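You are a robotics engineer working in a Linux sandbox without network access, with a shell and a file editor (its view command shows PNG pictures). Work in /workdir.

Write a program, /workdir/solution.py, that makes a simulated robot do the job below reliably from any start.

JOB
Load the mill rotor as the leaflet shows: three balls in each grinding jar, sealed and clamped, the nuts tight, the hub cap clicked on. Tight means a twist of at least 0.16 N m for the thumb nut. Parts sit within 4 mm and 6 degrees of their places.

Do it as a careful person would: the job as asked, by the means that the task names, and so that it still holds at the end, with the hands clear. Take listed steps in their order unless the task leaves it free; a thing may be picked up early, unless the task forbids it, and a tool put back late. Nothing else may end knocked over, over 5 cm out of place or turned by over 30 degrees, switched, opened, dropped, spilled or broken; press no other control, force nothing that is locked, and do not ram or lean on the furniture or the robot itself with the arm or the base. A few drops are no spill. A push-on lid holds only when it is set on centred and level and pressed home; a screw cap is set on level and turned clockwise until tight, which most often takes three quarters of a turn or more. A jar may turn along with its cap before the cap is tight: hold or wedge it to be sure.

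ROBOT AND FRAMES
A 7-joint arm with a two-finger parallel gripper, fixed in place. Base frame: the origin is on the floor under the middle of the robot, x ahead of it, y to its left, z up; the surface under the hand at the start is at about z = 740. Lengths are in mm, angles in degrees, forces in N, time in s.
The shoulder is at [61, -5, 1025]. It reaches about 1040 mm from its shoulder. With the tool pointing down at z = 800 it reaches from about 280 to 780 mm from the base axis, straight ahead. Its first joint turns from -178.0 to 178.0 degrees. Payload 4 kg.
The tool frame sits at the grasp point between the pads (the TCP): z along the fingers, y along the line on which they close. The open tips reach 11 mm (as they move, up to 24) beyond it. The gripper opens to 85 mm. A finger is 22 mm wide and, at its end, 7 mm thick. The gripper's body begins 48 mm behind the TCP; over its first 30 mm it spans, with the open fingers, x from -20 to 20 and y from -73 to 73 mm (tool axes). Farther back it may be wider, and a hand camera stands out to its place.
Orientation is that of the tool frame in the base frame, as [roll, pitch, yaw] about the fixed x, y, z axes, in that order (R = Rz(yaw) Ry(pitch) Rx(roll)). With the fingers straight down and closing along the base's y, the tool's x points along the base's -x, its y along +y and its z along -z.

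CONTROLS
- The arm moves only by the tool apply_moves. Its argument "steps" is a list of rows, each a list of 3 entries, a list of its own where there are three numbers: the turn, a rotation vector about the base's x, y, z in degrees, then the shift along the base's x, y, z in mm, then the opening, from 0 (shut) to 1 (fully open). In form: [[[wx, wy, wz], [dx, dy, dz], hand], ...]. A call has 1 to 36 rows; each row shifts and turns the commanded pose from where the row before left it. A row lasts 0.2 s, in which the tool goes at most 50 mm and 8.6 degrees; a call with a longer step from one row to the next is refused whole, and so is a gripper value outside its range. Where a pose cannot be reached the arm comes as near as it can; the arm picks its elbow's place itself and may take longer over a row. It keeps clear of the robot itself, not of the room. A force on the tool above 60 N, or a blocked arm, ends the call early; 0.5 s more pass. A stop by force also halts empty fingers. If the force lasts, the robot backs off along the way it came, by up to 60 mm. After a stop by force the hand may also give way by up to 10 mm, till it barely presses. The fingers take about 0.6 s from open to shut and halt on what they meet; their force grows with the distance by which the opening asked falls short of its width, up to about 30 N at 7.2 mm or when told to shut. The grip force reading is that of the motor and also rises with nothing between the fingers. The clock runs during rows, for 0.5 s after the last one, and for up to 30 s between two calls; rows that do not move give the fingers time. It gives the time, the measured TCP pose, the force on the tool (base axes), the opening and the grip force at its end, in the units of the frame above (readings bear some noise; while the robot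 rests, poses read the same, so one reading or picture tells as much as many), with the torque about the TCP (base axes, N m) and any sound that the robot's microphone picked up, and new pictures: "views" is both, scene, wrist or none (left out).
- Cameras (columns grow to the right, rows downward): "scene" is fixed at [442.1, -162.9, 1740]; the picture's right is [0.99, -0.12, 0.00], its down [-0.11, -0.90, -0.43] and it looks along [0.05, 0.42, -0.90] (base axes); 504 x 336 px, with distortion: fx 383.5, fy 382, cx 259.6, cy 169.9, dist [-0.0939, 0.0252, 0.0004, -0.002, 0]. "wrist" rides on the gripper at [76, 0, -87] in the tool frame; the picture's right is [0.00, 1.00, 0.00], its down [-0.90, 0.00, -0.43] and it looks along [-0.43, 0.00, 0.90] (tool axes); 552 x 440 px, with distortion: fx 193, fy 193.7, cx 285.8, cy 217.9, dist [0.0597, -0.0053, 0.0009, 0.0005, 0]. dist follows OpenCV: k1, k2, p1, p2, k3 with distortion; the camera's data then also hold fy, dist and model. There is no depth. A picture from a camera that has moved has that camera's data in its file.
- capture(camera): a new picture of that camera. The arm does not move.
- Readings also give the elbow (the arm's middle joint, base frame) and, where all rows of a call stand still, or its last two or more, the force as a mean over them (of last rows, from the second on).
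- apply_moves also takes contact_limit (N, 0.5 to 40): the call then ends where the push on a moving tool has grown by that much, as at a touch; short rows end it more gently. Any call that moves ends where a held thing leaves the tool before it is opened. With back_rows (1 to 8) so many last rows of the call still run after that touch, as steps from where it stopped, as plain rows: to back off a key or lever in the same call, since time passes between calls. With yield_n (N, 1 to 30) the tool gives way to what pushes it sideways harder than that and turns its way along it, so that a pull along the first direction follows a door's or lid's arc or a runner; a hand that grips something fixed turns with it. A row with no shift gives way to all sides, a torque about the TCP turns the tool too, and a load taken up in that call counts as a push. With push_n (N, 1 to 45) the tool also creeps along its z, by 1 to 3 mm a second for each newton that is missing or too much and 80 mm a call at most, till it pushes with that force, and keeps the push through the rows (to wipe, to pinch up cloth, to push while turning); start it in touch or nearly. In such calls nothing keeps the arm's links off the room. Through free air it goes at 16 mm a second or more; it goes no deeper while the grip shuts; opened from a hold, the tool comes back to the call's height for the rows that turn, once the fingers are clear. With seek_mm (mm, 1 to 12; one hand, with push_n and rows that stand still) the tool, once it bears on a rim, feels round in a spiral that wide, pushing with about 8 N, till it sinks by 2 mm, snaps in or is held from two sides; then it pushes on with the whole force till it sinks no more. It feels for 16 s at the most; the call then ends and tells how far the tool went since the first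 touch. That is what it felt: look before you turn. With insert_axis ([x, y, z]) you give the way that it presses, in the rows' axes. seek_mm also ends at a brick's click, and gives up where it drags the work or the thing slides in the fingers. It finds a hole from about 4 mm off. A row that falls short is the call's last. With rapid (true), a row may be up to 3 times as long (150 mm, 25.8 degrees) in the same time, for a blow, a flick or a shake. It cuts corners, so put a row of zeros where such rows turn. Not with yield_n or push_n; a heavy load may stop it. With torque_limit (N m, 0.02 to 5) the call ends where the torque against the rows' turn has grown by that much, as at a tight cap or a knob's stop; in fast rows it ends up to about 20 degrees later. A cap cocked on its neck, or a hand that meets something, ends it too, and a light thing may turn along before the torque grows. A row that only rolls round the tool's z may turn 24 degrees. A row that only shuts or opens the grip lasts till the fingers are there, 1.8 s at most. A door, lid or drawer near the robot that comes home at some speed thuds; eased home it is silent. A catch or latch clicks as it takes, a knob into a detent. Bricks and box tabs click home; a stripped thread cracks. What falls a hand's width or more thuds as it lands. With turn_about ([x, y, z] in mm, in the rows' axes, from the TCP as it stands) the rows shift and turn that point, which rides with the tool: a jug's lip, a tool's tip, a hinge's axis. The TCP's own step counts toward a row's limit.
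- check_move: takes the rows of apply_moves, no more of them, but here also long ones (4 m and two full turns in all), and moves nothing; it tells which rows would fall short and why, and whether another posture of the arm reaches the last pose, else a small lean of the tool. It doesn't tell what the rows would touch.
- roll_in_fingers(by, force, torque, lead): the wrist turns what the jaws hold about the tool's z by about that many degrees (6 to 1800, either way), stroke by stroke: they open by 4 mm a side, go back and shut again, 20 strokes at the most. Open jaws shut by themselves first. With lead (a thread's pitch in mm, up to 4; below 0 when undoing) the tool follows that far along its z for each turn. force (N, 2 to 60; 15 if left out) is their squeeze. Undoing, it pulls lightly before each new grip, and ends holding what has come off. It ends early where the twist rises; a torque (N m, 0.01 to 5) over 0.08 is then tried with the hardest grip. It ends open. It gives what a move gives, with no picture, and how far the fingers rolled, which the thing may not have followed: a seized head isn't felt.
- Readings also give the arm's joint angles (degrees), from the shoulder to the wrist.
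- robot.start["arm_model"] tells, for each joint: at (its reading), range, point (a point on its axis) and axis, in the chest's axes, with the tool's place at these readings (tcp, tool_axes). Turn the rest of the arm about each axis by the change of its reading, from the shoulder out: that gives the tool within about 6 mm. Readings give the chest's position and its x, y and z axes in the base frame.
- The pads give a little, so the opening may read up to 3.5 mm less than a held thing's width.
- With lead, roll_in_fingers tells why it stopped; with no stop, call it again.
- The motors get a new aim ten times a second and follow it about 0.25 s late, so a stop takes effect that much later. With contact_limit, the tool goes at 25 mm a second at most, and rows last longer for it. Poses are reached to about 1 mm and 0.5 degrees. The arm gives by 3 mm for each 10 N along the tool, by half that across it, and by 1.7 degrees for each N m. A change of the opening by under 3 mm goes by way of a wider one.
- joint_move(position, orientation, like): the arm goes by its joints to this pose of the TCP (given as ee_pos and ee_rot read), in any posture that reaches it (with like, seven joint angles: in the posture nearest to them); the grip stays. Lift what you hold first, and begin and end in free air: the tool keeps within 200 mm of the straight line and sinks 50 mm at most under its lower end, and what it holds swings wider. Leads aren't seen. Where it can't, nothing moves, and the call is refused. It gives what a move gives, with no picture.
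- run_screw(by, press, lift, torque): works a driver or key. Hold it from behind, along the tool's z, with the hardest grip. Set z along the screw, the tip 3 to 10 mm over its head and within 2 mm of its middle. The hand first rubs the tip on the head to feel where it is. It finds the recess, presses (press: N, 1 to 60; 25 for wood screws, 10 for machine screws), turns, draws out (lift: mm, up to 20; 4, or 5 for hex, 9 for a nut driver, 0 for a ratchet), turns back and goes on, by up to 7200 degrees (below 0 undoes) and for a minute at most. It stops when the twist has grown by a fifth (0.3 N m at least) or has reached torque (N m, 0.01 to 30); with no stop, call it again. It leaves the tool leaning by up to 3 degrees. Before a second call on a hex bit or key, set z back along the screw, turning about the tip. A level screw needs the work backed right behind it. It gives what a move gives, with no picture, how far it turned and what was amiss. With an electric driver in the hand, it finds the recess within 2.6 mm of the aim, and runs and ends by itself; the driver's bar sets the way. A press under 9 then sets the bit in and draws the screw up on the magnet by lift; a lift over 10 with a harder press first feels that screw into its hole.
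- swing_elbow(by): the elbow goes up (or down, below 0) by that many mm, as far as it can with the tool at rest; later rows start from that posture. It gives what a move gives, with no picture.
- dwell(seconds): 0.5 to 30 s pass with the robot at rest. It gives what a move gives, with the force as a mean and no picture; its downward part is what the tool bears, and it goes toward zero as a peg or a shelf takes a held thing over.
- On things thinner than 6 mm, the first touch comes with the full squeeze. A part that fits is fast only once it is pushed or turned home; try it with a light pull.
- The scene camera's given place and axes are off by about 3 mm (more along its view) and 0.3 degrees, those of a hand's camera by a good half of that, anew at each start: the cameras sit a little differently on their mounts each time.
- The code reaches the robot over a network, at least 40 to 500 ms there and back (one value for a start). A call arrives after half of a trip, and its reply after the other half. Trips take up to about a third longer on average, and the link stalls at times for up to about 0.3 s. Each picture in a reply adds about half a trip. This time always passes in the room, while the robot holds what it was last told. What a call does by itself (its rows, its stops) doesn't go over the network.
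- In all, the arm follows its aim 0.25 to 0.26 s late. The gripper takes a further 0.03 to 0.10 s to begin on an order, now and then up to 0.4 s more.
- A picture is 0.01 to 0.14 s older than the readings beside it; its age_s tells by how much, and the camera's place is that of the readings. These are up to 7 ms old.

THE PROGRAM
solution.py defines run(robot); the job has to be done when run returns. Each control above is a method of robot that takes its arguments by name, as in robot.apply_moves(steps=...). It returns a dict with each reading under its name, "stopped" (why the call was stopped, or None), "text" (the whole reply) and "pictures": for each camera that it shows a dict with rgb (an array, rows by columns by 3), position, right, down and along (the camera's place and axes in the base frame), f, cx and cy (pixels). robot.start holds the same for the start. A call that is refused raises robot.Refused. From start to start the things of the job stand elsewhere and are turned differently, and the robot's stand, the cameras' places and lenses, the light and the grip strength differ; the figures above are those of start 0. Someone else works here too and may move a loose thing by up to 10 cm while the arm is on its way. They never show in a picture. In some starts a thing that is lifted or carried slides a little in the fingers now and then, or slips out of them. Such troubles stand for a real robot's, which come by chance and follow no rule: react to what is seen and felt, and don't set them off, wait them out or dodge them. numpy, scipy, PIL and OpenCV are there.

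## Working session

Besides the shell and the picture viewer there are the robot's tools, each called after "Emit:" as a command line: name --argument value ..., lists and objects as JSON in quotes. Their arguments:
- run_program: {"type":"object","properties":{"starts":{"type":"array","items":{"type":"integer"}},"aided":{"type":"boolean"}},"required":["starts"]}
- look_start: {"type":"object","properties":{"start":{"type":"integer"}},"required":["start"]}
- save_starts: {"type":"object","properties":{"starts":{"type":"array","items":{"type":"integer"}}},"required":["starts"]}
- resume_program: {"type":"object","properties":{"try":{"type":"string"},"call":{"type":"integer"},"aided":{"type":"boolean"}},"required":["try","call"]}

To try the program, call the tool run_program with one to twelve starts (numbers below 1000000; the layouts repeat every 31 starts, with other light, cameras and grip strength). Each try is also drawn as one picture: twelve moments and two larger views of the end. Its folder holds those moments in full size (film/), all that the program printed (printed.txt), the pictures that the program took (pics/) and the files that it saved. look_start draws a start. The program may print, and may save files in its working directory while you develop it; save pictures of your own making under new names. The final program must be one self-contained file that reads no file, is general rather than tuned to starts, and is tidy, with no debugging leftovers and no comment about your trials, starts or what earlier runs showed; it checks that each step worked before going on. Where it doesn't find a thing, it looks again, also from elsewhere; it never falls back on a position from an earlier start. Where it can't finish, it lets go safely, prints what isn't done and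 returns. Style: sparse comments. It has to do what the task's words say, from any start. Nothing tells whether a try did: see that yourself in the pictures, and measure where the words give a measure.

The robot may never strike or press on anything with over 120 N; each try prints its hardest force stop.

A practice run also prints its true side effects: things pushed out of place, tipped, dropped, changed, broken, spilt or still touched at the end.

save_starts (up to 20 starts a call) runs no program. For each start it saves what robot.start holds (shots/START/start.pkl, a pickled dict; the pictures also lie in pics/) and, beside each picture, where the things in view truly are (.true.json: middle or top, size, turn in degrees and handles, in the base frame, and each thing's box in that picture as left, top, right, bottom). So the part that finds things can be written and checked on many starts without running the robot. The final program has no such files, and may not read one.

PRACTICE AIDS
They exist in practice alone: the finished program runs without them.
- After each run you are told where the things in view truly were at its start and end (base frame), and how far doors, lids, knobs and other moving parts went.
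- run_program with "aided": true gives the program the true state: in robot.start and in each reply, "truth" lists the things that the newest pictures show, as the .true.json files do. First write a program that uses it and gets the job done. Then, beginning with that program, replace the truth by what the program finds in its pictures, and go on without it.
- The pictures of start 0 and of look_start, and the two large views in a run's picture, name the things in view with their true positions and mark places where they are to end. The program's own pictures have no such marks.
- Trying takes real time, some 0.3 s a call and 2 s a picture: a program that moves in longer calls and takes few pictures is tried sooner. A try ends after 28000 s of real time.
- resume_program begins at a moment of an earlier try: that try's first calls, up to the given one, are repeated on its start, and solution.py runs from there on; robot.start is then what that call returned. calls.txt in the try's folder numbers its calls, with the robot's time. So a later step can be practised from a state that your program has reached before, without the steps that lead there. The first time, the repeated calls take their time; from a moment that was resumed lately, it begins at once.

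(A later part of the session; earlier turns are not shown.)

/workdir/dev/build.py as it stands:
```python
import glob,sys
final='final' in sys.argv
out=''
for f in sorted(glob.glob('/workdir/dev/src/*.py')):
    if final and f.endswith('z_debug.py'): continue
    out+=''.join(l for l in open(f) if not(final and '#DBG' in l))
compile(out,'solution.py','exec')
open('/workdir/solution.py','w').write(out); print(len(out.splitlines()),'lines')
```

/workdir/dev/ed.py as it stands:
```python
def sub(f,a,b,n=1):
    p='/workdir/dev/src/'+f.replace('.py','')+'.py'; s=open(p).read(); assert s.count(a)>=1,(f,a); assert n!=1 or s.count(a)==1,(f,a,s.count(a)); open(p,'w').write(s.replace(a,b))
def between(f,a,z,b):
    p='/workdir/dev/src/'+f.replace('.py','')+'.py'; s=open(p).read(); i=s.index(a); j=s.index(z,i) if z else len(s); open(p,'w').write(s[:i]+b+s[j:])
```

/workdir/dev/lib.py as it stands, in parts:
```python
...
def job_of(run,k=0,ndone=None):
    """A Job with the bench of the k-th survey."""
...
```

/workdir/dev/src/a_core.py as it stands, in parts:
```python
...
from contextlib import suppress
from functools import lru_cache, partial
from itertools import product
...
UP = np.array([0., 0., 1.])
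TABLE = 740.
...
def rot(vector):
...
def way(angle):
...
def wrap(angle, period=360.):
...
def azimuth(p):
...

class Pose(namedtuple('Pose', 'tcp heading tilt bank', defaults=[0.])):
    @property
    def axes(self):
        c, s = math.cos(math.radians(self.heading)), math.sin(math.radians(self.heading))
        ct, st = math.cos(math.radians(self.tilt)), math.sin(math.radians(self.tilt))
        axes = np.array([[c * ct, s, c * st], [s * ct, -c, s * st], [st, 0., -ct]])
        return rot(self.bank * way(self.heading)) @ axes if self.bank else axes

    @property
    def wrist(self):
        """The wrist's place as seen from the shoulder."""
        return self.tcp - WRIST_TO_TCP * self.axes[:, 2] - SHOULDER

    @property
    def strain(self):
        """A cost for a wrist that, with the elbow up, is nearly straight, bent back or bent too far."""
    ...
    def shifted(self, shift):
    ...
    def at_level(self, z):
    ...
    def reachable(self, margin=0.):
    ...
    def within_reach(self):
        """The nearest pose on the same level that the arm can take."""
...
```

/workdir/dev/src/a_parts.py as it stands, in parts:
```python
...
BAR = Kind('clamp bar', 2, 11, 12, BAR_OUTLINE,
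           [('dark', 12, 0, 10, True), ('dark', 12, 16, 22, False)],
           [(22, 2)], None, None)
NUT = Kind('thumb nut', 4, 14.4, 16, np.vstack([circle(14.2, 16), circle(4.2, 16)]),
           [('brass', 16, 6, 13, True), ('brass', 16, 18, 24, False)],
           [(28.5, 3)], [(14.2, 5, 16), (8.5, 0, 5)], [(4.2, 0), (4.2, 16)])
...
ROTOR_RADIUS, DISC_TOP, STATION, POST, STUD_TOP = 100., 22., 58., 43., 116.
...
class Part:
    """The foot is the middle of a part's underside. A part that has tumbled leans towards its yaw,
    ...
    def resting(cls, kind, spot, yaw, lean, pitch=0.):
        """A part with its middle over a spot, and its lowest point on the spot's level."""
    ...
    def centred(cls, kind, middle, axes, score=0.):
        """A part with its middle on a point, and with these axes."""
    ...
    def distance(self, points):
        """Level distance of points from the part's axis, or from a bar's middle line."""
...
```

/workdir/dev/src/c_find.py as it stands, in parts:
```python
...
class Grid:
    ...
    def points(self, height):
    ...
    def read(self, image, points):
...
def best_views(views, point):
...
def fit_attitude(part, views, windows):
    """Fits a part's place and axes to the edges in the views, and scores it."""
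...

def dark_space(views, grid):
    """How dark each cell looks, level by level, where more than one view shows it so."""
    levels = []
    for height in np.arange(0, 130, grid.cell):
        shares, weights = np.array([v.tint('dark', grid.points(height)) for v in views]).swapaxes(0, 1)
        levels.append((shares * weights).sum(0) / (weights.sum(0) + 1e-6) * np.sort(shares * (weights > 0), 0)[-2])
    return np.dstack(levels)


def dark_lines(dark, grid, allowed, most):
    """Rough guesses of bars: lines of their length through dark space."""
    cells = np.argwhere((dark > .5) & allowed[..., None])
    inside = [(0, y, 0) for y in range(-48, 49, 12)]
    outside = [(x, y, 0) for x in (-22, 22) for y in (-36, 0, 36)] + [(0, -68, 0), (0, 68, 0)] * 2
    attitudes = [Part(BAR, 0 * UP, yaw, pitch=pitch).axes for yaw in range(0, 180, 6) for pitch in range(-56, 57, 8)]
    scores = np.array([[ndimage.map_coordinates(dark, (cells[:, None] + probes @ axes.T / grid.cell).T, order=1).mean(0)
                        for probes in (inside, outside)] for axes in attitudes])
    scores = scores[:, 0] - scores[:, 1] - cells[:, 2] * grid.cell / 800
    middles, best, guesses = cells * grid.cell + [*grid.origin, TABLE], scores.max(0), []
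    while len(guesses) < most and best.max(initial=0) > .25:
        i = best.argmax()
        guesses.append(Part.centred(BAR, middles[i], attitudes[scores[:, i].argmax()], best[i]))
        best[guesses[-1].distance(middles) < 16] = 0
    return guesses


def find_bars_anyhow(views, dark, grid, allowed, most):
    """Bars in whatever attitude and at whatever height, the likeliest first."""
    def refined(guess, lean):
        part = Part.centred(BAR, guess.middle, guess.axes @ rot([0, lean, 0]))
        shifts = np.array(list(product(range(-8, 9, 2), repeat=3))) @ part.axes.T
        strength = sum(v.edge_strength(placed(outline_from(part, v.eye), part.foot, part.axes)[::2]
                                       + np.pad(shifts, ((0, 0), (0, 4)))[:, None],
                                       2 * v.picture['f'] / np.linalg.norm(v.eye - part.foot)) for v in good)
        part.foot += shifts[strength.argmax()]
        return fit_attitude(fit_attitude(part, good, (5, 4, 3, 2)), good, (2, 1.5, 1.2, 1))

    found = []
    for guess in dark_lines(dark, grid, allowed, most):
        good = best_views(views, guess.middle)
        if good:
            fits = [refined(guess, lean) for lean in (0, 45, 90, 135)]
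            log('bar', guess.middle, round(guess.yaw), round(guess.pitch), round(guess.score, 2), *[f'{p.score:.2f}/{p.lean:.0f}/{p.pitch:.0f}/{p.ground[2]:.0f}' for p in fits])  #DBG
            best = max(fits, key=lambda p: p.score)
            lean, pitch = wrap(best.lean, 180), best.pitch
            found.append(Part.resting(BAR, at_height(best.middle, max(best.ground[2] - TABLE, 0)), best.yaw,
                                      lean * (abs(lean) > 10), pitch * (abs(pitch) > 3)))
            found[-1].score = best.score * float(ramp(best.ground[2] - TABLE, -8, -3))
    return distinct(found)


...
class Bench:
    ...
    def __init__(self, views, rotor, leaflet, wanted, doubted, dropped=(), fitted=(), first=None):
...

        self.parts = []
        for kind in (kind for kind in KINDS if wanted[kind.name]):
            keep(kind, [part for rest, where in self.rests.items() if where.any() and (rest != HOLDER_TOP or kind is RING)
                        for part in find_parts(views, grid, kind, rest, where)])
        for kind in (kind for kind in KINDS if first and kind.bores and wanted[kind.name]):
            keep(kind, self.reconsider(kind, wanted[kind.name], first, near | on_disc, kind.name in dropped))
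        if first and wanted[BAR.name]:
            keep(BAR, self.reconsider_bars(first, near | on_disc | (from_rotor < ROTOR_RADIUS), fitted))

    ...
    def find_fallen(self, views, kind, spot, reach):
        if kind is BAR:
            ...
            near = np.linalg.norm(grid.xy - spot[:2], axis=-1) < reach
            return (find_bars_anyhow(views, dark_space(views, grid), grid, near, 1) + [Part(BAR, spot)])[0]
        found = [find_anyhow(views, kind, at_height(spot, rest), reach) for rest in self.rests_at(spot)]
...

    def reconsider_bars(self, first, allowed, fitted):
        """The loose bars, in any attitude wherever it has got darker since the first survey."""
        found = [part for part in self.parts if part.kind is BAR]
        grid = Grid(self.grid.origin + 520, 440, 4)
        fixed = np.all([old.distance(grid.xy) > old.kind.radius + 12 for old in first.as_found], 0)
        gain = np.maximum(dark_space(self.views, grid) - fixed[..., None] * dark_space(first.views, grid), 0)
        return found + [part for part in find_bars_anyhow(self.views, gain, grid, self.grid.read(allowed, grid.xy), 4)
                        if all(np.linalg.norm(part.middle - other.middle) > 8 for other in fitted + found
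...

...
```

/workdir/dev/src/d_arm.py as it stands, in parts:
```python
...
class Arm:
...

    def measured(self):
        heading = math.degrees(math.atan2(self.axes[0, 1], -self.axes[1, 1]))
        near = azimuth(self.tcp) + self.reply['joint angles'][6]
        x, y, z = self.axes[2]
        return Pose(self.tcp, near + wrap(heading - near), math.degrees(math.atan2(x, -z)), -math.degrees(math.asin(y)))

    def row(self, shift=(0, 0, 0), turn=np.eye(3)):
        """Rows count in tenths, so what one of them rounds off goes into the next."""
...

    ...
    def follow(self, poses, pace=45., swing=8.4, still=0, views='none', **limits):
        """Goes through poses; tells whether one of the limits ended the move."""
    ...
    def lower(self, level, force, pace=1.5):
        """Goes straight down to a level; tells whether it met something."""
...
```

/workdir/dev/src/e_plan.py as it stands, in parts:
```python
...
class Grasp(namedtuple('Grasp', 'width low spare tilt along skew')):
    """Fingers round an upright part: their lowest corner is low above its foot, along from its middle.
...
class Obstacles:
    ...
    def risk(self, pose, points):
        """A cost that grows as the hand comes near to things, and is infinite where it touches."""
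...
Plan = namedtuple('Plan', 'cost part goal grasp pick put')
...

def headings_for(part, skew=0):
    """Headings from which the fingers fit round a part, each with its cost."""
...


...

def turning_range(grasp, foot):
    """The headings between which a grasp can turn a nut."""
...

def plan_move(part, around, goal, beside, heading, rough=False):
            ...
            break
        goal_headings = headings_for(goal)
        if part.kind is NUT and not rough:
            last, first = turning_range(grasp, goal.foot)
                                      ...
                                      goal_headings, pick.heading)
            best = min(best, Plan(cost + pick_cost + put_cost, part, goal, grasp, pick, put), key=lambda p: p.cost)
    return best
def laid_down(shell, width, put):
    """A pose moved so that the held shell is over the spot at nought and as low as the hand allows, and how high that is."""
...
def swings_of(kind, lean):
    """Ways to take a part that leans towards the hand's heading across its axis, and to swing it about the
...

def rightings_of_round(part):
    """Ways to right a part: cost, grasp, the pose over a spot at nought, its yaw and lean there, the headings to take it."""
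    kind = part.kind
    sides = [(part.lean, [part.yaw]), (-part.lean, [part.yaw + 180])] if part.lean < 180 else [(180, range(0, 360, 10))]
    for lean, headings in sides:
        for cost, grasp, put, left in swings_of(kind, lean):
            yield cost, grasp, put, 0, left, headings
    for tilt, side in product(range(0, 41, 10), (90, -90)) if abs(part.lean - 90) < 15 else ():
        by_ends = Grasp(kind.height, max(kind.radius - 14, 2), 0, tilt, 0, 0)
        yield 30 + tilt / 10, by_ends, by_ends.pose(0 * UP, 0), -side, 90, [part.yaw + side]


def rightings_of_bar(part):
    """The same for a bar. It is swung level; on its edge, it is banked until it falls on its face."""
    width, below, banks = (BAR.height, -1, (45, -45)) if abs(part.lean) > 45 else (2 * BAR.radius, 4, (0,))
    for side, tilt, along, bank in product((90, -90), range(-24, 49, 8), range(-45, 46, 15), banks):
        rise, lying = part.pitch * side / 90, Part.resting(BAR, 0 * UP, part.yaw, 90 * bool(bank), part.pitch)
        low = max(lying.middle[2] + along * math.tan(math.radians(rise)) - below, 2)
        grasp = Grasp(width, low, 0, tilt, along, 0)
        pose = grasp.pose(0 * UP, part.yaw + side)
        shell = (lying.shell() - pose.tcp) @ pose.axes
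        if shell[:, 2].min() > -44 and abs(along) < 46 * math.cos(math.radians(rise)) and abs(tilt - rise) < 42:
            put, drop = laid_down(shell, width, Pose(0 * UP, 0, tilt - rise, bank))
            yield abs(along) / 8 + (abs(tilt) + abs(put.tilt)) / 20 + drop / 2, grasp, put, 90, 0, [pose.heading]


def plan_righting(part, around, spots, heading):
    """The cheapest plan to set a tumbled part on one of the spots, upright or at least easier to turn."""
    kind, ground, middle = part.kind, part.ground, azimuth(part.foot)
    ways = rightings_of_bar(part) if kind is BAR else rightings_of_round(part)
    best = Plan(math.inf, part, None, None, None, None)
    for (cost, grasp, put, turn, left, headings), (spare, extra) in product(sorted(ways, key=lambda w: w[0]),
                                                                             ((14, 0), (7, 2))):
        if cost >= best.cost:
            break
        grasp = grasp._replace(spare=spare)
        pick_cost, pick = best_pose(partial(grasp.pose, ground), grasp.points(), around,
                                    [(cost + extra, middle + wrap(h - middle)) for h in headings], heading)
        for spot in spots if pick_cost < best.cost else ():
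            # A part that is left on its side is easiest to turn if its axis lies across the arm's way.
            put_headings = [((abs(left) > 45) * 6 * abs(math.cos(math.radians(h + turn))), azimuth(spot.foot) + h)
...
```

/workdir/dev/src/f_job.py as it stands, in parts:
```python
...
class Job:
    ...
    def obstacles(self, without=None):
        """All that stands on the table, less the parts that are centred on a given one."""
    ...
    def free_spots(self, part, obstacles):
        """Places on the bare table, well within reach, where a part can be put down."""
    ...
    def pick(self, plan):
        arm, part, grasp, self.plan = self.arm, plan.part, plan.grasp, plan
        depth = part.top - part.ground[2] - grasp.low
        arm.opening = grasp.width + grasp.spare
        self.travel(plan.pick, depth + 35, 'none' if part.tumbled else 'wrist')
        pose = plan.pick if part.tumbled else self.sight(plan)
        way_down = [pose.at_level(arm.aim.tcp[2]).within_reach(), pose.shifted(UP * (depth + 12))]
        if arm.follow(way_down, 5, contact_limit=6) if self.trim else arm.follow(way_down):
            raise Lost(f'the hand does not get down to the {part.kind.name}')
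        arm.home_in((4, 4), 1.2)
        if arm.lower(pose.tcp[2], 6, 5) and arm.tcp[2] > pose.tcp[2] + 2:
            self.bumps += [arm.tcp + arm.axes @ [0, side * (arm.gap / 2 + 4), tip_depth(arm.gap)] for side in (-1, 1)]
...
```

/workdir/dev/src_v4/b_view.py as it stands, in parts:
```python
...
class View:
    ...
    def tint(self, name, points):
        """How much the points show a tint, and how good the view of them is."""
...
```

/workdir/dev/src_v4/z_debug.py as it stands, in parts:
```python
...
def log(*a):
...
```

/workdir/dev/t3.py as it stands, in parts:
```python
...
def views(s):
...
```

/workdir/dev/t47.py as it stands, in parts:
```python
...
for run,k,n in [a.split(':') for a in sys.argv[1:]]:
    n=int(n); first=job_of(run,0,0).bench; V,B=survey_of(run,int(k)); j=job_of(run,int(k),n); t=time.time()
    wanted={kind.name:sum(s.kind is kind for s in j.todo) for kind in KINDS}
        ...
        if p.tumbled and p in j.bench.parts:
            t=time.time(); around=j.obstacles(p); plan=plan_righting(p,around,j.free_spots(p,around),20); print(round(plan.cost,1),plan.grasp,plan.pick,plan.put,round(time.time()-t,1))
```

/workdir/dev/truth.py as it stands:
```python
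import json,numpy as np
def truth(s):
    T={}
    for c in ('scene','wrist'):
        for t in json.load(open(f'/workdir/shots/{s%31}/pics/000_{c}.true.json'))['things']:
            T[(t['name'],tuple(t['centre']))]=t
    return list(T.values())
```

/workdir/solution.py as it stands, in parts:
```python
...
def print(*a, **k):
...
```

View /workdir/v/a.png

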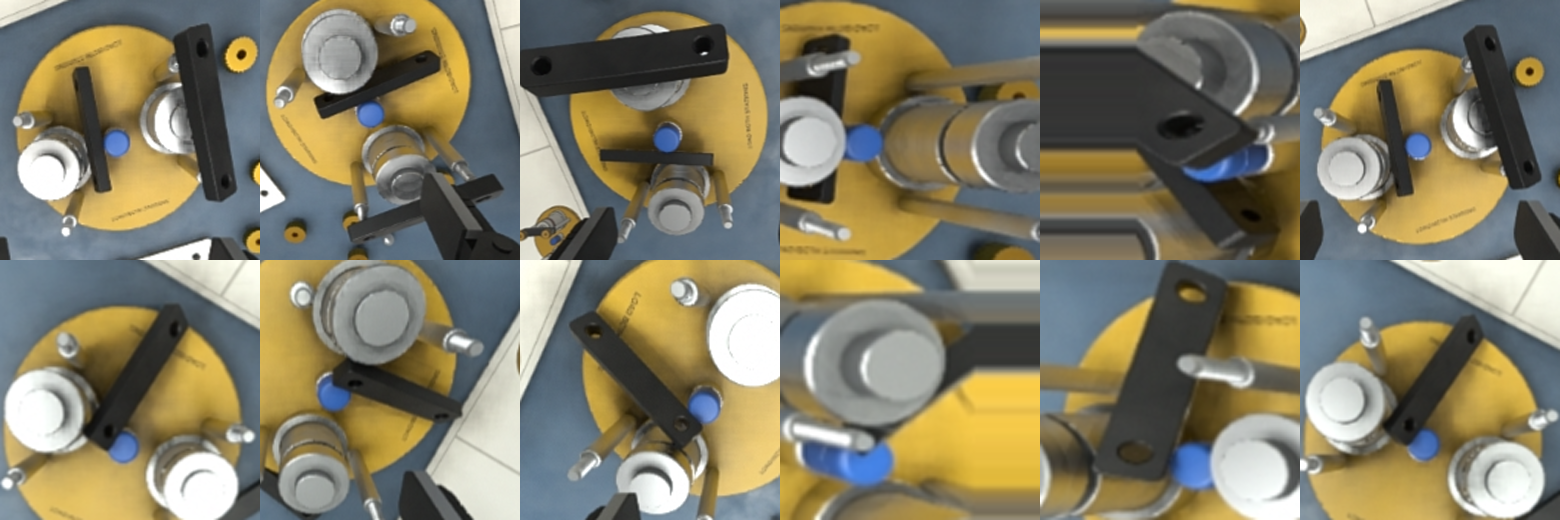

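```bash
cd /workdir/dev; cat > e14.py <<'E'
from ed import *
sub('a_core',"""class Pose(namedtuple('Pose', 'tcp heading tilt bank', defaults=[0.])):
""","""class Pose(namedtuple('Pose', 'tcp heading tilt bank', defaults=[0.])):
    @classmethod
    def of(cls, tcp, axes, near):
        \"\"\"The pose with these axes, its heading counted near a given one.\"\"\"
        heading, (x, y, z) = math.degrees(math.atan2(axes[0, 1], -axes[1, 1])), axes[2]
        return cls(tcp, near + wrap(heading - near), math.degrees(math.atan2(x, -z)), -math.degrees(math.asin(y)))

""")
between('d_arm',"    def measured(self):","    def row(","""    def measured(self):
        return Pose.of(self.tcp, self.axes, azimuth(self.tcp) + self.reply['joint angles'][6])

""")
between('e_plan',"def rightings_of_round",None,'''def rightings_of_round(part):
    """Ways to right a part: cost, grasp, the poses to take it in, and the pose, yaw and lean over a spot at nought."""
    def picks(grasp, headings):
        return [grasp.pose(ground, middle + wrap(heading - middle)) for heading in headings]

    kind, ground, middle = part.kind, part.ground, azimuth(part.foot)
    sides = [(part.lean, [part.yaw]), (-part.lean, [part.yaw + 180])] if part.lean < 180 else [(180, range(0, 360, 10))]
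    for lean, headings in sides:
        for cost, grasp, put, left in swings_of(kind, lean):
            yield cost, grasp, picks(grasp, headings), put, 0, left
    for tilt, side in product(range(0, 41, 10), (90, -90)) if abs(part.lean - 90) < 15 else ():
        grasp = Grasp(kind.height, max(kind.radius - 14, 2), 0, tilt, 0, 0)
        yield 30 + tilt / 10, grasp, picks(grasp, [part.yaw + side]), grasp.pose(0 * UP, 0), -side, 90


def rightings_of_bar(part):
    """The same for a bar. Held by its faces, it is banked until it falls over, or else only fetched."""
    for lean, side, tilt, along in product((0, 90, -90), (90, -90), range(-32, 57, 8), range(-45, 46, 15)):
        level = Part.resting(BAR, 0 * UP, 0, lean)
        grasp = Grasp(BAR.height, 12, 0, tilt, along, 0) if lean else Grasp(2 * BAR.radius, 2, 0, tilt, along, 0)
        pose, turn = grasp.pose(0 * UP, side), part.axes @ level.axes.T
        pick = Pose.of(part.middle + turn @ (pose.tcp - level.middle), turn @ pose.axes, azimuth(part.foot))
        shell = (level.shell() - pose.tcp) @ pose.axes
        if abs(pick.bank) < 55 and -35 < pick.tilt < 62 and shell[:, 2].min() > -44:
            for extra, bank, left in ((0, 45, 0), (0, -45, 0), (12, 0, 90)) if lean else ((0, 0, 0),):
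                put, drop = laid_down(shell, grasp.width, Pose(0 * UP, 0, tilt, bank))
                cost = extra + abs(along) / 8 + (abs(tilt) + abs(pick.tilt) + abs(pick.bank)) / 20 + drop / 2
                yield cost, grasp, [pick], put, 90, left


def plan_righting(part, around, spots, heading):
    """The cheapest plan to set a tumbled part on one of the spots, upright or at least easier to turn."""
    ways = sorted((rightings_of_bar if part.kind is BAR else rightings_of_round)(part), key=lambda way: way[0])
    best = Plan(math.inf, part, None, None, None, None)
    for (cost, grasp, picks, put, turn, left), (spare, extra) in product(ways, ((14, 0), (7, 2))):
        if cost >= best.cost:
            break
        grasp = grasp._replace(spare=spare)
        pick_cost, pick = best_pose([(cost + extra, pose) for pose in picks], grasp.points(), around, heading)
        for spot in spots if pick_cost < best.cost else ():
            puts = [(0, Pose(spot.foot + rot(UP * h) @ put.tcp, h, *put[2:])) for h in headings_for(spot, step=15)]
            if abs(left) > 45:  # on its side, a part is easiest to turn if its axis lies across the arm's way
                puts = [(6 * abs(way(pose.heading + turn) @ way(azimuth(spot.foot))), pose) for _, pose in puts]
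            put_cost, pose = best_pose(puts, grasp.points(), around, pick.heading)
            if pick_cost + put_cost < best.cost:
                goal = Part.resting(part.kind, spot.foot, pose.heading + turn, left)
                best = Plan(pick_cost + put_cost, part, goal, grasp, pick, pose)
    return best
''')
between('e_plan',"def headings_for","def turning_range",'''def headings_for(part, skew=0, step=5):
    """Headings from which the fingers fit round a part."""
    middle = azimuth(part.foot)
    if part.kind is BAR:
        return [middle + wrap(part.yaw + side + skew - middle) for side in (90, -90)]
    return middle + step * np.arange(-(140 // step), 140 // step + 1)


def best_pose(options, points, obstacles, heading):
    """The cheapest of several costs and poses, with the turn from a heading, the strain and the risk added."""
    best = (math.inf, None)
    for cost, pose in sorted(((c + abs(p.heading - heading) / 70, p) for c, p in options), key=lambda option: option[0]):
        if cost < best[0] and pose.reachable(4) and pose.shifted(40 * UP).reachable():
            cost += max(pose.strain, pose.at_level(TABLE + 180).within_reach().strain) + obstacles.risk(pose, points)
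            best = min(best, (cost, pose), key=lambda b: b[0])
    return best


''')
between('e_plan',"        goal_headings = headings_for(goal)\n","            best = min(best, Plan(cost + pick_cost + put_cost",'''        picks = [(0, grasp.pose(part.foot, h)) for h in headings_for(part, grasp.skew)]
        pick_cost, pick = best_pose(picks, grasp.points(), around, heading)
        if cost + pick_cost < best.cost:
            square = grasp._replace(skew=0)
            puts = [(0, square.pose(goal.foot, h)) for h in headings_for(goal)]
            if part.kind is NUT and not rough:
                last, first = turning_range(grasp, goal.foot)
                puts = [(600 / (first - last), grasp.pose(goal.foot, first))] if first - last > 60 else []
            put_cost, put = best_pose(puts, square.points(), beside, pick.heading)
''')
sub('a_core',"from functools import lru_cache, partial","from functools import lru_cache")
# approach along the banked fingers
sub('f_job',"""        depth = part.top - part.ground[2] - grasp.low
""","""        depth = part.top - (plan.pick.tcp + grasp.points() @ plan.pick.axes.T)[:, 2].min()
""")
sub('f_job',"""        way_down = [pose.at_level(arm.aim.tcp[2]).within_reach(), pose.shifted(UP * (depth + 12))]
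""","""        over = pose.shifted(UP * 8 + rot(pose.bank * way(pose.heading)) @ UP * (min(depth, 16) + 4 if pose.bank else depth + 4))
        way_down = [over.at_level(arm.aim.tcp[2]).within_reach(), over]
""")
sub('f_job',"""        if arm.lower(pose.tcp[2], 6, 5) and arm.tcp[2] > pose.tcp[2] + 2:""","""        if arm.follow([pose], 5, contact_limit=6) and arm.tcp[2] > pose.tcp[2] + 2:""")
# finding
between('c_find',"def dark_space","def dark_lines",'''def dark_space(views, grid, witnesses=2):
    """How dark each cell looks, level by level, where so many views show it dark."""
    levels = []
    for height in np.arange(0, 130, grid.cell):
        shares, weights = np.array([v.tint('dark', grid.points(height)) for v in views]).swapaxes(0, 1)
        mean = ((shares * weights).sum(0) + 1e-6) / (weights.sum(0) + 1e-6)
        levels.append(mean * np.sort(shares * (weights > 0), 0)[-witnesses] if witnesses else mean)
    return np.dstack(levels)


''')
sub('c_find',"dark_space(first.views, grid), 0)","dark_space(first.views, grid, 0), 0)")
sub('c_find',"order=1).mean(0)","order=0).mean(0)")
sub('c_find',"dark_space(views, grid), grid, near, 1)","dark_space(views, grid), grid, near, 3)")
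sub('c_find',"best[guesses[-1].distance(middles) < 16] = 0","best[(guesses[-1].distance(middles) < 16) & (abs(middles[:, 2] - middles[i, 2]) < 10)] = 0")
sub('c_find',"""        found = [part for part in self.parts if part.kind is BAR]
        grid =""","""        found = [part for part in self.parts if part.kind is BAR]
        if sum(part.score > .6 for part in found) >= count:
            return found
        grid =""")
sub('c_find',"def reconsider_bars(self, first,","def reconsider_bars(self, count, first,")
sub('c_find',"self.reconsider_bars(first, near | on_disc | (from_rotor < ROTOR_RADIUS), fitted)","self.reconsider_bars(wanted[BAR.name], first, near | (from_rotor < ROTOR_RADIUS), fitted)")
sub('c_find',"self.grid.read(allowed, grid.xy), 4)","self.grid.read(allowed, grid.xy), 6)")
E
python3 e14.py && python3 build.py && sed -i "s/'030_start61'//; s/job_of(run,int(k),n); t/job_of(run,int(k),n); j.done=[s for s in j.done if s.kind is not RING]; t/; s/,plan.grasp,plan.pick,plan.put,/,plan.grasp and np.array(plan.grasp),plan.pick and np.array(plan.pick[1:]),plan.put and np.array(plan.put[1:]),/" t47.py && python3 t47.py 032_start0:4:13 032_start0:6:13 032_start5:7:14  032_start5:9:14 030_start61:4:14 | grep -v "tray\|  bar"
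```

```text
1889 lines
032_start0 4 19.3
   [648.63 209.89 855.43] 133 -33 0 0.63
3.5 [22  2 14  8  0  0] [42.8  8.  33.5] [13.47  8.    0.  ] 0.2
   [601.98 275.96 781.3 ] 127 87 8 0.53
inf None None None 0.4
   [246.49 206.61 746.  ] 45 0 0 0.22
032_start0 6 17.6
   [601.01 278.3  784.01] 127 72 8 0.58
inf None None None 0.4
   [648.52 209.06 858.19] 133 -27 0 0.58
3.6 [22  2 14  8  0  0] [43.05  8.   26.89] [-14.94   8.     0.  ] 0.2
   [357.46  95.8  746.  ] 45 0 0 0.24
   [286.7  166.85 746.  ] 45 0 0 0.21
032_start5 7 12.8
   [ 496.74 -259.94  746.  ] 18 0 0 0.68
032_start5 9 17.7
   [ 637.84 -199.76  765.81] 34 -41 -14 0.44
inf None None None 0.4
   [ 271.32 -489.08  746.  ] 45 0 0 0.25
030_start61 4 19.8
   [680.73 100.35 751.17] 136 -88 0 0.76
7.5 [12 12  7 -8 15  0] [45.73 -8.   -1.69] [101.09  -8.   -45.  ] 0.7
   [369.11  83.46 746.  ] 45 0 0 0.21
```

```bash
cd /workdir/dev; python3 t47.py 032_start5:7:13 032_start5:9:14 | grep -v "tray"; cat > t48.py <<'E'
from lib import *
for run,k,n,p in (('032_start0',4,13,Part.centred(BAR,np.array([601,278,784.]),Part(BAR,UP,127,0,72,8).axes)),('032_start5',9,14,Part.centred(BAR,np.array([637,-200,789.]),Part(BAR,UP,34,0,-41,17).axes))):
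    j=job_of(run,k,n); around=j.obstacles(p); res=[]
    for cost,grasp,picks,put,turn,left in rightings_of_bar(p):
        g=grasp._replace(spare=7); pose=picks[0]; w=pose.tcp+g.points()@pose.axes.T; h=w[:,2]-TABLE
        bad=h<=around.grid.read(around.maps[0],w)
        res.append((bad.sum(),pose.reachable(4),np.array(g),np.array(pose[1:]).round(),g.points()[bad].mean(0).round() if bad.any() else None,h[bad].mean().round() if bad.any() else None))
    res.sort(key=lambda r:r[0]); 
    for r in res[:18:3]: print(r)
    print(len(res),[s.foot for s in j.free_spots(p,around)])
E
python3 t48.py | grep -v tray
```

```text
    bar [ 640.54 -197.92  784.  ] 42 8 0.93 0.44/2/11/768 0.46/4/11/768 0.38/111/16/759 0.57/139/17/764
    bar [ 488.54 -257.92  748.  ] 18 0 0.93 0.64/-3/-0/739 0.51/16/1/735 0.39/76/0/731 0.35/131/4/738
    bar [ 636.54 -197.92  796.  ] 36 8 0.91 0.45/3/11/768 0.43/7/16/767 0.30/93/16/774 0.57/139/17/764
    bar [ 496.54 -257.92  760.  ] 18 -8 0.91 0.64/-3/-0/739 0.51/16/1/735 0.40/76/-0/732 0.40/133/-2/736
    bar [ 636.54 -193.92  772.  ] 36 32 0.88 0.40/2/23/759 0.40/5/24/758 0.40/88/17/752 0.57/139/17/764
    bar [ 632.54 -201.92  808.  ] 36 24 0.85 0.45/5/17/768 0.42/7/16/767 0.28/93/17/776 0.57/139/17/764
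032_start5 7 18.9
   [ 496.74 -259.94  746.  ] 18 0 0 0.68
   [ 635.81 -201.25  790.6 ] 37 -41 17 0.57
15.3 [ 22   2   7   8 -30   0] [113.2   29.86 -39.27] [27.96  8.    0.  ] 0.4
   [ 220.03 -162.52  746.  ] 135 0 0 0.21
    bar [ 636.35 -189.85  768.  ] 30 -32 0.95 0.36/-2/-29/733 0.27/43/-32/730 0.29/86/-29/728 0.44/139/-14/742
    bar [ 640.35 -201.85  788.  ] 42 32 0.94 0.35/-2/24/758 0.33/39/35/748 0.33/86/30/755 0.41/140/30/746
    bar [ 632.35 -197.85  800.  ] 54 40 0.92 0.29/15/36/760 0.21/49/37/768 0.24/83/47/755 0.19/144/35/751
    bar [ 620.35 -165.85  752.  ] 18 -8 0.91 0.22/3/-6/744 0.25/45/-15/731 0.24/96/-17/728 0.26/146/-8/739
    bar [ 628.35 -169.85  740.  ] 30 0 0.9 0.21/-3/0/737 0.21/40/-8/730 0.19/95/1/735 0.25/149/-6/736
    bar [ 552.35 -213.85  836.  ] 42 8 0.86 0.37/13/10/816 0.28/44/6/825 0.27/100/6/823 0.33/149/4/824
032_start5 9 16.7
   [ 637.84 -199.76  765.81] 34 -41 -14 0.44
inf None None None 0.4
   [ 271.32 -489.08  746.  ] 45 0 0 0.25
(np.int64(0), np.False_, array([ 12,  12,   7,   8, -45,   0]), array([-146.,   16.,  -18.]), None, None)
(np.int64(0), np.False_, array([ 12,  12,   7,  16, -45,   0]), array([-146.,   24.,  -18.]), None, None)
(np.int64(0), np.False_, array([ 12,  12,   7,  24, -45,   0]), array([-146.,   32.,  -18.]), None, None)
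(np.int64(0), np.False_, array([ 12,  12,   7,  24, -30,   0]), array([-146.,   32.,  -18.]), None, None)
(np.int64(0), np.False_, array([ 12,  12,   7,  32, -30,   0]), array([-146.,   40.,  -18.]), None, None)
(np.int64(0), np.False_, array([12, 12,  7, -8, 45,  0]), array([ 34., -16.,  18.]), None, None)
450 [array([437.4 , 357.75, 740.  ]), array([437.4 , 357.75, 740.  ]), array([437.4 , 357.75, 740.  ])]
(np.int64(0), np.False_, array([ 12,  12,   7, -24, -45,   0]), array([143.,   1.,  46.]), None, None)
(np.int64(0), np.False_, array([ 12,  12,   7, -24, -30,   0]), array([143.,   1.,  46.]), None, None)
(np.int64(0), np.False_, array([ 12,  12,   7, -16, -45,   0]), array([143.,   9.,  46.]), None, None)
(np.int64(0), np.False_, array([ 12,  12,   7, -16, -30,   0]), array([143.,   9.,  46.]), None, None)
(np.int64(0), np.False_, array([ 12,  12,   7,  -8, -45,   0]), array([143.,  17.,  46.]), None, None)
(np.int64(0), np.False_, array([ 12,  12,   7,  -8, -30,   0]), array([143.,  17.,  46.]), None, None)
491 [array([ 460.35, -331.85,  740.  ]), array([ 460.35, -331.85,  740.  ]), array([ 460.35, -331.85,  740.  ])]
```

```bash
cd /workdir/dev; cat > e15.py <<'E'
from ed import *
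between('c_find',"    inside = [(0, y, 0)","    attitudes = ","""    inside = [(0, y, 0) for y in (-51, -45, -30, -10, 10, 30, 45, 51)]
    outside = [(0, -66, 0), (0, 66, 0)] + [(x, y, z) for x, z in ((-20, 0), (20, 0), (0, -18), (0, 18)) for y in (-42, 42)]
""")
E
python3 e15.py; python3 t47.py 032_start0:4:13 032_start0:6:13 032_start5:7:13  032_start5:9:14 032_start5:10:14 030_start61:4:14 | grep -v "tray"
```

```text
    bar [647.4  209.75 860.  ] 144 -8 0.74 0.33/15/-11/842 0.49/20/-8/837 0.25/100/-2/840 0.20/129/-10/830
    bar [603.4  277.75 784.  ] 132 16 0.69 0.38/36/9/759 0.45/36/8/762 0.70/71/8/764 0.28/129/8/758
    bar [643.4  197.75 828.  ] 150 -40 0.68 0.26/19/-40/793 0.27/25/-38/804 0.32/81/-47/782 0.27/141/-43/781
    bar [651.4  205.75 848.  ] 126 8 0.66 0.49/14/4/841 0.58/15/-1/846 0.34/76/7/842 0.49/148/7/832
    bar [603.4  277.75 796.  ] 126 8 0.62 0.42/-8/8/772 0.45/36/8/762 0.54/87/8/763 0.43/131/8/776
    bar [599.4  277.75 772.  ] 132 24 0.6 0.39/36/8/760 0.39/36/8/761 0.55/88/9/761 0.27/169/17/745
032_start0 4 18.7
   [601.02 278.55 783.3 ] 127 71 8 0.7
inf None None None 0.4
   [648.52 209.58 854.4 ] 133 15 0 0.58
1.7 [22  2 14  0  0  0] [ 43.12  -0.   -14.81] [13.47  0.    0.  ] 0.2
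   [246.49 206.61 746.  ] 45 0 0 0.22
    bar [651.34 206.05 852.  ] 132 0 0.76 0.31/-1/-1/846 0.42/29/-1/847 0.40/103/-1/847 0.59/153/-1/848
    bar [603.34 278.05 796.  ] 126 8 0.74 0.39/-9/9/772 0.58/72/8/764 0.49/82/8/763 0.36/134/7/776
    bar [647.34 214.05 864.  ] 132 0 0.64 0.51/-27/-1/848 0.40/20/-1/847 0.29/93/-1/857 0.54/145/-1/846
    bar [643.34 198.05 832.  ] 126 40 0.63 0.30/18/36/797 0.27/25/36/798 0.23/91/40/775 0.18/135/41/788
    bar [603.34 278.05 784.  ] 132 16 0.63 0.32/-8/17/767 0.35/37/10/760 0.47/81/11/762 0.19/138/7/770
    bar [587.34 270.05 808.  ] 96 48 0.59 0.19/-3/49/763 0.28/40/49/764 0.28/91/52/755 0.26/127/48/759
032_start0 6 19.1
   [648.52 209.06 858.18] 133 -27 0 0.59
3.6 [22  2 14  8  0  0] [43.04  8.   26.89] [-14.94   8.     0.  ] 0.2
   [601.01 278.3  784.01] 127 72 8 0.58
inf None None None 0.5
   [357.46  95.8  746.  ] 45 0 0 0.24
   [286.7  166.85 746.  ] 45 0 0 0.21
    bar [ 492.54 -265.92  748.  ] 18 0 0.9 0.64/-3/-0/739 0.52/16/1/735 0.39/76/-0/732 0.36/132/4/738
    bar [ 500.54 -245.92  772.  ] 30 -32 0.78 0.32/8/-29/733 0.30/55/-37/733 0.27/97/-32/729 0.29/143/-33/729
    bar [ 500.54 -261.92  760.  ] 12 8 0.75 0.75/-1/-1/739 0.69/1/-1/739 0.32/109/23/712 0.53/163/-1/737
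    bar [ 628.54 -189.92  780.  ] 42 48 0.7 0.39/3/26/757 0.19/48/38/726 0.22/86/53/710 0.26/176/32/754
    bar [ 636.54 -209.92  792.  ] 42 16 0.68 0.44/3/11/768 0.45/6/17/767 0.23/107/27/756 0.58/139/17/764
    bar [ 520.54 -281.92  792.  ] 168 -56 0.67 0.30/-21/-52/725 0.29/61/-52/734 0.25/107/-52/725 0.26/124/-57/726
032_start5 7 21.4
   [ 496.74 -259.94  746.  ] 18 0 0 0.68
   [ 635.82 -201.27  790.58] 37 -41 17 0.58
15.3 [ 22   2   7   8 -30   0] [113.19  29.87 -39.23] [27.96  8.    0.  ] 0.5
   [ 220.03 -162.52  746.  ] 135 0 0 0.21
    bar [ 628.35 -189.85  780.  ] 42 48 0.93 0.36/-2/49/743 0.28/28/43/740 0.30/86/47/741 0.33/167/51/720
    bar [ 632.35 -209.85  796.  ] 42 32 0.85 0.42/-2/27/764 0.31/44/33/753 0.34/91/31/761 0.36/119/33/763
    bar [ 628.35 -165.85  740.  ] 30 0 0.84 0.16/-10/-4/732 0.21/41/-4/720 0.22/94/2/734 0.23/139/-6/736
    bar [ 548.35 -217.85  836.  ] 36 0 0.83 0.28/9/4/832 0.24/48/-1/812 0.20/100/-4/805 0.22/151/0/824
    bar [ 624.35 -169.85  756.  ] 24 0 0.83 0.25/-8/-4/746 0.29/47/-6/746 0.22/93/-5/742 0.26/138/-4/739
    bar [ 624.35 -177.85  768.  ] 18 -32 0.82 0.28/5/-22/728 0.49/40/-32/713 0.31/85/-26/726 0.38/133/-28/715
032_start5 9 18.9
   [ 636.46 -203.91  794.68] 38 0 27 0.42
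7.4 [22  2 14 16 15  0] [-51.76 -11.26   0.  ] [-69.66  16.     0.  ] 0.3
   [ 271.32 -489.08  746.  ] 45 0 0 0.25
    bar [692.42 189.96 820.  ] 150 48 0.82 0.34/8/50/773 0.23/36/49/768 0.35/115/50/772 0.43/109/50/774
    bar [700.42 181.96 832.  ] 126 40 0.8 0.12/12/35/791 0.17/49/41/791 0.18/106/40/788 0.19/145/38/796
    bar [680.42 189.96 832.  ] 162 40 0.71 0.25/5/42/795 0.15/36/39/794 0.25/97/40/794 0.32/119/50/785
    bar [ 552.42 -226.04  836.  ] 42 -8 0.69 0.61/2/0/834 0.32/49/-4/815 0.29/99/-7/823 0.44/148/-0/830
    bar [ 556.42 -222.04  824.  ] 48 -8 0.68 0.33/12/-7/820 0.33/51/-11/806 0.38/103/-9/810 0.27/148/-5/805
    bar [ 632.42 -198.04  792.  ] 42 8 0.68 0.31/-6/9/773 0.41/27/15/765 0.35/83/11/758 0.62/138/17/765
032_start5 10 17.7
   [ 635.75 -201.06  791.59] 37 -42 17 0.62
30.0 [12 12 14 32 45  0] [-34.73   7.78 -45.78] [-37.15  32.     0.  ] 0.5
   [677.31 203.72 822.33] 154 -71 50 0.43
   [ 219.61 -163.01  746.  ] 136 0 0 0.2
   [704.67 189.15 837.1 ] 131 -35 38 0.19
    bar [677.91 101.8  756.  ] 138 0 0.85 0.30/-9/0/744 0.42/52/0/738 0.74/92/0/740 0.38/146/0/739
    bar [681.91 101.8  744.  ] 138 0 0.74 0.30/-9/0/745 0.41/53/0/721 0.75/92/0/740 0.34/136/1/728
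    bar [577.91 185.8  836.  ] 48 8 0.67 0.51/-8/-0/833 0.46/17/-0/833 0.35/100/0/822 0.42/157/-0/832
    bar [589.91 189.8  848.  ] 48 0 0.65 0.50/-8/0/833 0.47/18/-0/833 0.35/100/0/822 0.40/159/-0/832
    bar [689.91 109.8  776.  ] 132 40 0.61 0.23/4/36/728 0.28/51/32/721 0.42/91/34/726 0.26/103/32/730
    bar [581.91 185.8  824.  ] 48 0 0.6 0.50/-8/0/833 0.31/17/-1/823 0.27/77/-6/800 0.33/149/-0/823
030_start61 4 20.5
   [680.71 100.35 751.18] 136 -88 0 0.75
7.5 [12 12  7 -8 15  0] [45.72 -8.   -1.77] [101.09  -8.   -45.  ] 0.8
   [369.11  83.46 746.  ] 45 0 0 0.21
```

```bash
cd /workdir/dev; cat > e16.py <<'E'
from ed import *
between('c_find',"def find_bars_anyhow","            lean, pitch = wrap(best",'''def fill_darkness(bar, views):
    """Moves and turns a bar, by ever smaller trials, until its edges lie in the dark in all the views."""
    edges = np.array(list(product((-10.5, 10.5), np.linspace(-53, 53, 9), (-5.5, 5.5))))
    middle, axes, chance = bar.middle, bar.axes, np.random.default_rng(0)
    for scale in np.geomspace(1, .04, 16):
        steps = chance.normal(size=(400, 6)) * scale * [6, 6, 10, 12, 60, 6] * chance.integers(2, size=(400, 6))
        middles, turned = middle + steps[:, :3], axes @ rot(steps[:, 3:])
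        points = middles[:, None] + edges @ turned.swapaxes(1, 2)
        shares, weights = np.array([v.tint('dark', points) for v in views]).swapaxes(0, 1)
        best = ((shares * (weights > 0)).sum((0, 2)) / np.maximum((weights > 0).sum((0, 2)), 60)).argmax()
        middle, axes = middles[best], turned[best]
    return Part.centred(BAR, middle, axes)


def find_bars_anyhow(views, dark, grid, allowed, most):
    """Bars in whatever attitude and at whatever height, the likeliest first."""
    found = []
    for guess in dark_lines(dark, grid, allowed, most):
        good = best_views(views, guess.middle)
        if good:
            rough = fill_darkness(guess, views)
            best = fit_attitude(rough, good, (2, 1.5, 1.2, 1))
            log('bar', guess.middle, round(guess.yaw), round(guess.pitch), round(guess.score, 2), *[f'{p.middle.round()} {p.score:.2f}/{p.yaw:.0f}/{wrap(p.lean, 180):.0f}/{p.pitch:.0f}/{p.ground[2]:.0f}' for p in (rough, best)])  #DBG
''')
E
python3 e16.py; python3 t47.py 032_start0:4:13 032_start0:6:13 032_start5:7:13  032_start5:9:14 032_start5:10:14 030_start61:4:14 | grep -v "tray"
```

```text
    bar [647.4  209.75 860.  ] 144 -8 0.74 [649. 210. 855.] 0.00/134/-79/-10/835 [649. 209. 857.] 0.27/133/-85/-6/841
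    bar [603.4  277.75 784.  ] 132 16 0.69 [604. 282. 787.] 0.00/126/-83/32/750 [604. 282. 784.] 0.23/125/-77/34/745
    bar [643.4  197.75 828.  ] 150 -40 0.68 [645. 210. 865.] 0.00/143/-73/-27/830 [647. 210. 866.] 0.16/144/-69/-26/832
    bar [651.4  205.75 848.  ] 126 8 0.66 [651. 212. 853.] 0.00/131/-77/16/827 [652. 215. 856.] 0.23/131/-76/25/824
    bar [603.4  277.75 796.  ] 126 8 0.62 [603. 283. 798.] 0.00/124/-69/13/774 [601. 282. 797.] 0.24/124/-57/5/780
    bar [599.4  277.75 772.  ] 132 24 0.6 [600. 282. 773.] 0.00/127/59/25/739 [602. 282. 772.] 0.28/127/63/22/741
032_start0 4 19.0
   [602.41 282.07 771.6 ] 127 63 22 0.28
inf None None None 0.4
   [649.24 209.17 857.43] 133 -85 -6 0.27
3.9 [12 12  7 -8  0  0] [42.56 -1.97 -4.8 ] [ 73.47  -8.   -45.  ] 0.3
   [246.49 206.61 746.  ] 45 0 0 0.22
    bar [651.34 206.05 852.  ] 132 0 0.76 [651. 214. 853.] 0.00/134/-81/-2/839 [652. 213. 853.] 0.21/133/-78/-1/840
    bar [603.34 278.05 796.  ] 126 8 0.74 [604. 278. 791.] 0.00/122/83/7/772 [602. 278. 788.] 0.32/124/80/4/772
    bar [647.34 214.05 864.  ] 132 0 0.64 [651. 213. 853.] 0.00/134/-84/-1/840 [648. 213. 854.] 0.24/133/-87/-1/842
    bar [643.34 198.05 832.  ] 126 40 0.63 [644. 203. 828.] 0.00/123/-65/54/777 [643. 203. 827.] 0.18/127/-68/52/778
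    bar [603.34 278.05 784.  ] 132 16 0.63 [604. 280. 792.] 0.00/127/85/10/772 [603. 277. 785.] 0.49/127/82/10/764
    bar [587.34 270.05 808.  ] 96 48 0.59 [592. 272. 802.] 0.00/118/86/32/765 [591. 273. 802.] 0.21/121/82/33/764
032_start0 6 17.8
   [602.84 277.23 784.65] 127 82 10 0.49
inf None None None 0.5
   [648.31 213.   853.17] 133 -87 0 0.24
5.4 [12 12  7  0  0  0] [43.   -0.   -3.23] [-14.94   0.    45.  ] 0.4
   [357.46  95.8  746.  ] 45 0 0 0.24
   [286.7  166.85 746.  ] 45 0 0 0.21
    bar [ 492.54 -265.92  748.  ] 18 0 0.9 [ 497. -260.  750.] 0.00/15/-71/12/727 [ 498. -261.  751.] 0.27/17/-68/11/728
    bar [ 500.54 -245.92  772.  ] 30 -32 0.78 [ 496. -258.  749.] 0.00/31/-62/-25/716 [ 496. -258.  748.] 0.21/30/-54/-22/716
    bar [ 500.54 -261.92  760.  ] 12 8 0.75 [ 494. -262.  743.] 0.00/18/-76/5/726 [ 495. -260.  742.] 0.28/21/-86/7/725
    bar [ 628.54 -189.92  780.  ] 42 48 0.7 [ 628. -190.  794.] 0.00/39/84/48/747 [ 627. -190.  797.] 0.17/41/88/47/751
    bar [ 636.54 -209.92  792.  ] 42 16 0.68 [ 638. -204.  785.] 0.00/37/82/23/754 [ 634. -202.  791.] 0.26/36/89/23/761
    bar [ 520.54 -281.92  792.  ] 168 -56 0.67 [ 502. -268.  755.] 0.00/166/49/-59/702 [ 504. -267.  753.] 0.32/170/57/-54/702
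032_start5 7 18.0
   [ 496.74 -259.94  746.  ] 18 0 0 0.68
   [ 633.89 -202.13  791.03] 36 89 23 0.26
8.4 [ 12  12   7 -16 -15   0] [125.56   6.82  -1.31] [ 27.96 -16.   -45.  ] 0.5
   [ 220.03 -162.52  746.  ] 135 0 0 0.21
    bar [ 628.35 -189.85  780.  ] 42 48 0.93 [ 625. -185.  796.] 0.00/43/80/41/753 [ 623. -186.  798.] 0.23/40/82/40/755
    bar [ 632.35 -209.85  796.  ] 42 32 0.85 [ 638. -204.  794.] 0.00/40/80/13/770 [ 637. -201.  794.] 0.23/38/83/11/773
    bar [ 628.35 -165.85  740.  ] 30 0 0.84 [ 625. -173.  762.] 0.00/28/-89/-6/745 [ 627. -172.  759.] 0.20/27/-84/-7/741
    bar [ 548.35 -217.85  836.  ] 36 0 0.83 [ 553. -220.  840.] 0.00/47/88/-6/823 [ 554. -219.  839.] 0.22/47/78/-6/822
    bar [ 624.35 -169.85  756.  ] 24 0 0.83 [ 623. -174.  770.] 0.00/31/77/-22/740 [ 624. -170.  766.] 0.29/33/82/-22/736
    bar [ 624.35 -177.85  768.  ] 18 -32 0.82 [ 628. -178.  769.] 0.00/23/71/-34/729 [ 627. -177.  767.] 0.16/19/69/-37/727
032_start5 9 17.8
   [ 271.32 -489.08  746.  ] 45 0 0 0.25
   [ 636.77 -201.47  793.94] 38 83 11 0.23
    bar [692.42 189.96 820.  ] 150 48 0.82 [697. 200. 813.] 0.00/160/-18/45/768 [696. 200. 813.] 0.45/160/-18/45/768
    bar [700.42 181.96 832.  ] 126 40 0.8 [694. 186. 834.] 0.00/156/16/46/788 [694. 187. 833.] 0.19/159/12/47/787
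    bar [680.42 189.96 832.  ] 162 40 0.71 [698. 193. 824.] 0.00/163/18/47/778 [698. 195. 823.] 0.12/161/15/47/777
    bar [ 552.42 -226.04  836.  ] 42 -8 0.69 [ 553. -220.  839.] 0.00/44/-81/-3/824 [ 553. -219.  837.] 0.20/43/-79/-7/819
    bar [ 556.42 -222.04  824.  ] 48 -8 0.68 [ 553. -220.  839.] 0.00/44/-81/-3/824 [ 553. -219.  837.] 0.20/44/-79/-7/819
    bar [ 632.42 -198.04  792.  ] 42 8 0.68 [ 631. -191.  789.] 0.00/39/80/17/762 [ 632. -193.  790.] 0.23/39/90/19/762
032_start5 10 18.0
   [696.3  199.81 812.85] 160 -18 45 0.45
9.3 [22  2 14 56  0  0] [57.32  9.99 12.5 ] [-67.15  56.     0.  ] 0.2
   [ 631.94 -193.35  789.72] 39 90 19 0.23
   [ 219.61 -163.01  746.  ] 136 0 0 0.2
    bar [677.91 101.8  756.  ] 138 0 0.85 [681. 101. 745.] 0.00/136/-90/2/732 [681. 100. 751.] 0.73/136/-88/0/740
    bar [681.91 101.8  744.  ] 138 0 0.74 [681. 101. 745.] 0.00/136/-89/2/732 [681. 101. 751.] 0.74/136/-88/0/740
    bar [577.91 185.8  836.  ] 48 8 0.67 [583. 187. 840.] 0.00/46/87/3/826 [583. 186. 839.] 0.14/47/87/6/822
    bar [589.91 189.8  848.  ] 48 0 0.65 [583. 187. 840.] 0.00/47/85/4/825 [583. 186. 841.] 0.21/47/81/2/827
    bar [689.91 109.8  776.  ] 132 40 0.61 [686. 105. 751.] 0.00/130/-65/18/723 [683. 103. 745.] 0.31/135/-84/20/716
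    bar [581.91 185.8  824.  ] 48 0 0.6 [583. 187. 838.] 0.00/46/87/0/827 [585. 185. 835.] 0.20/47/-89/-0/823
030_start61 4 18.5
   [680.87 100.5  751.18] 136 -88 0 0.74
7.5 [12 12  7 -8 15  0] [45.74 -8.   -1.8 ] [101.09  -8.   -45.  ] 0.8
   [369.11  83.46 746.  ] 45 0 0 0.21
```

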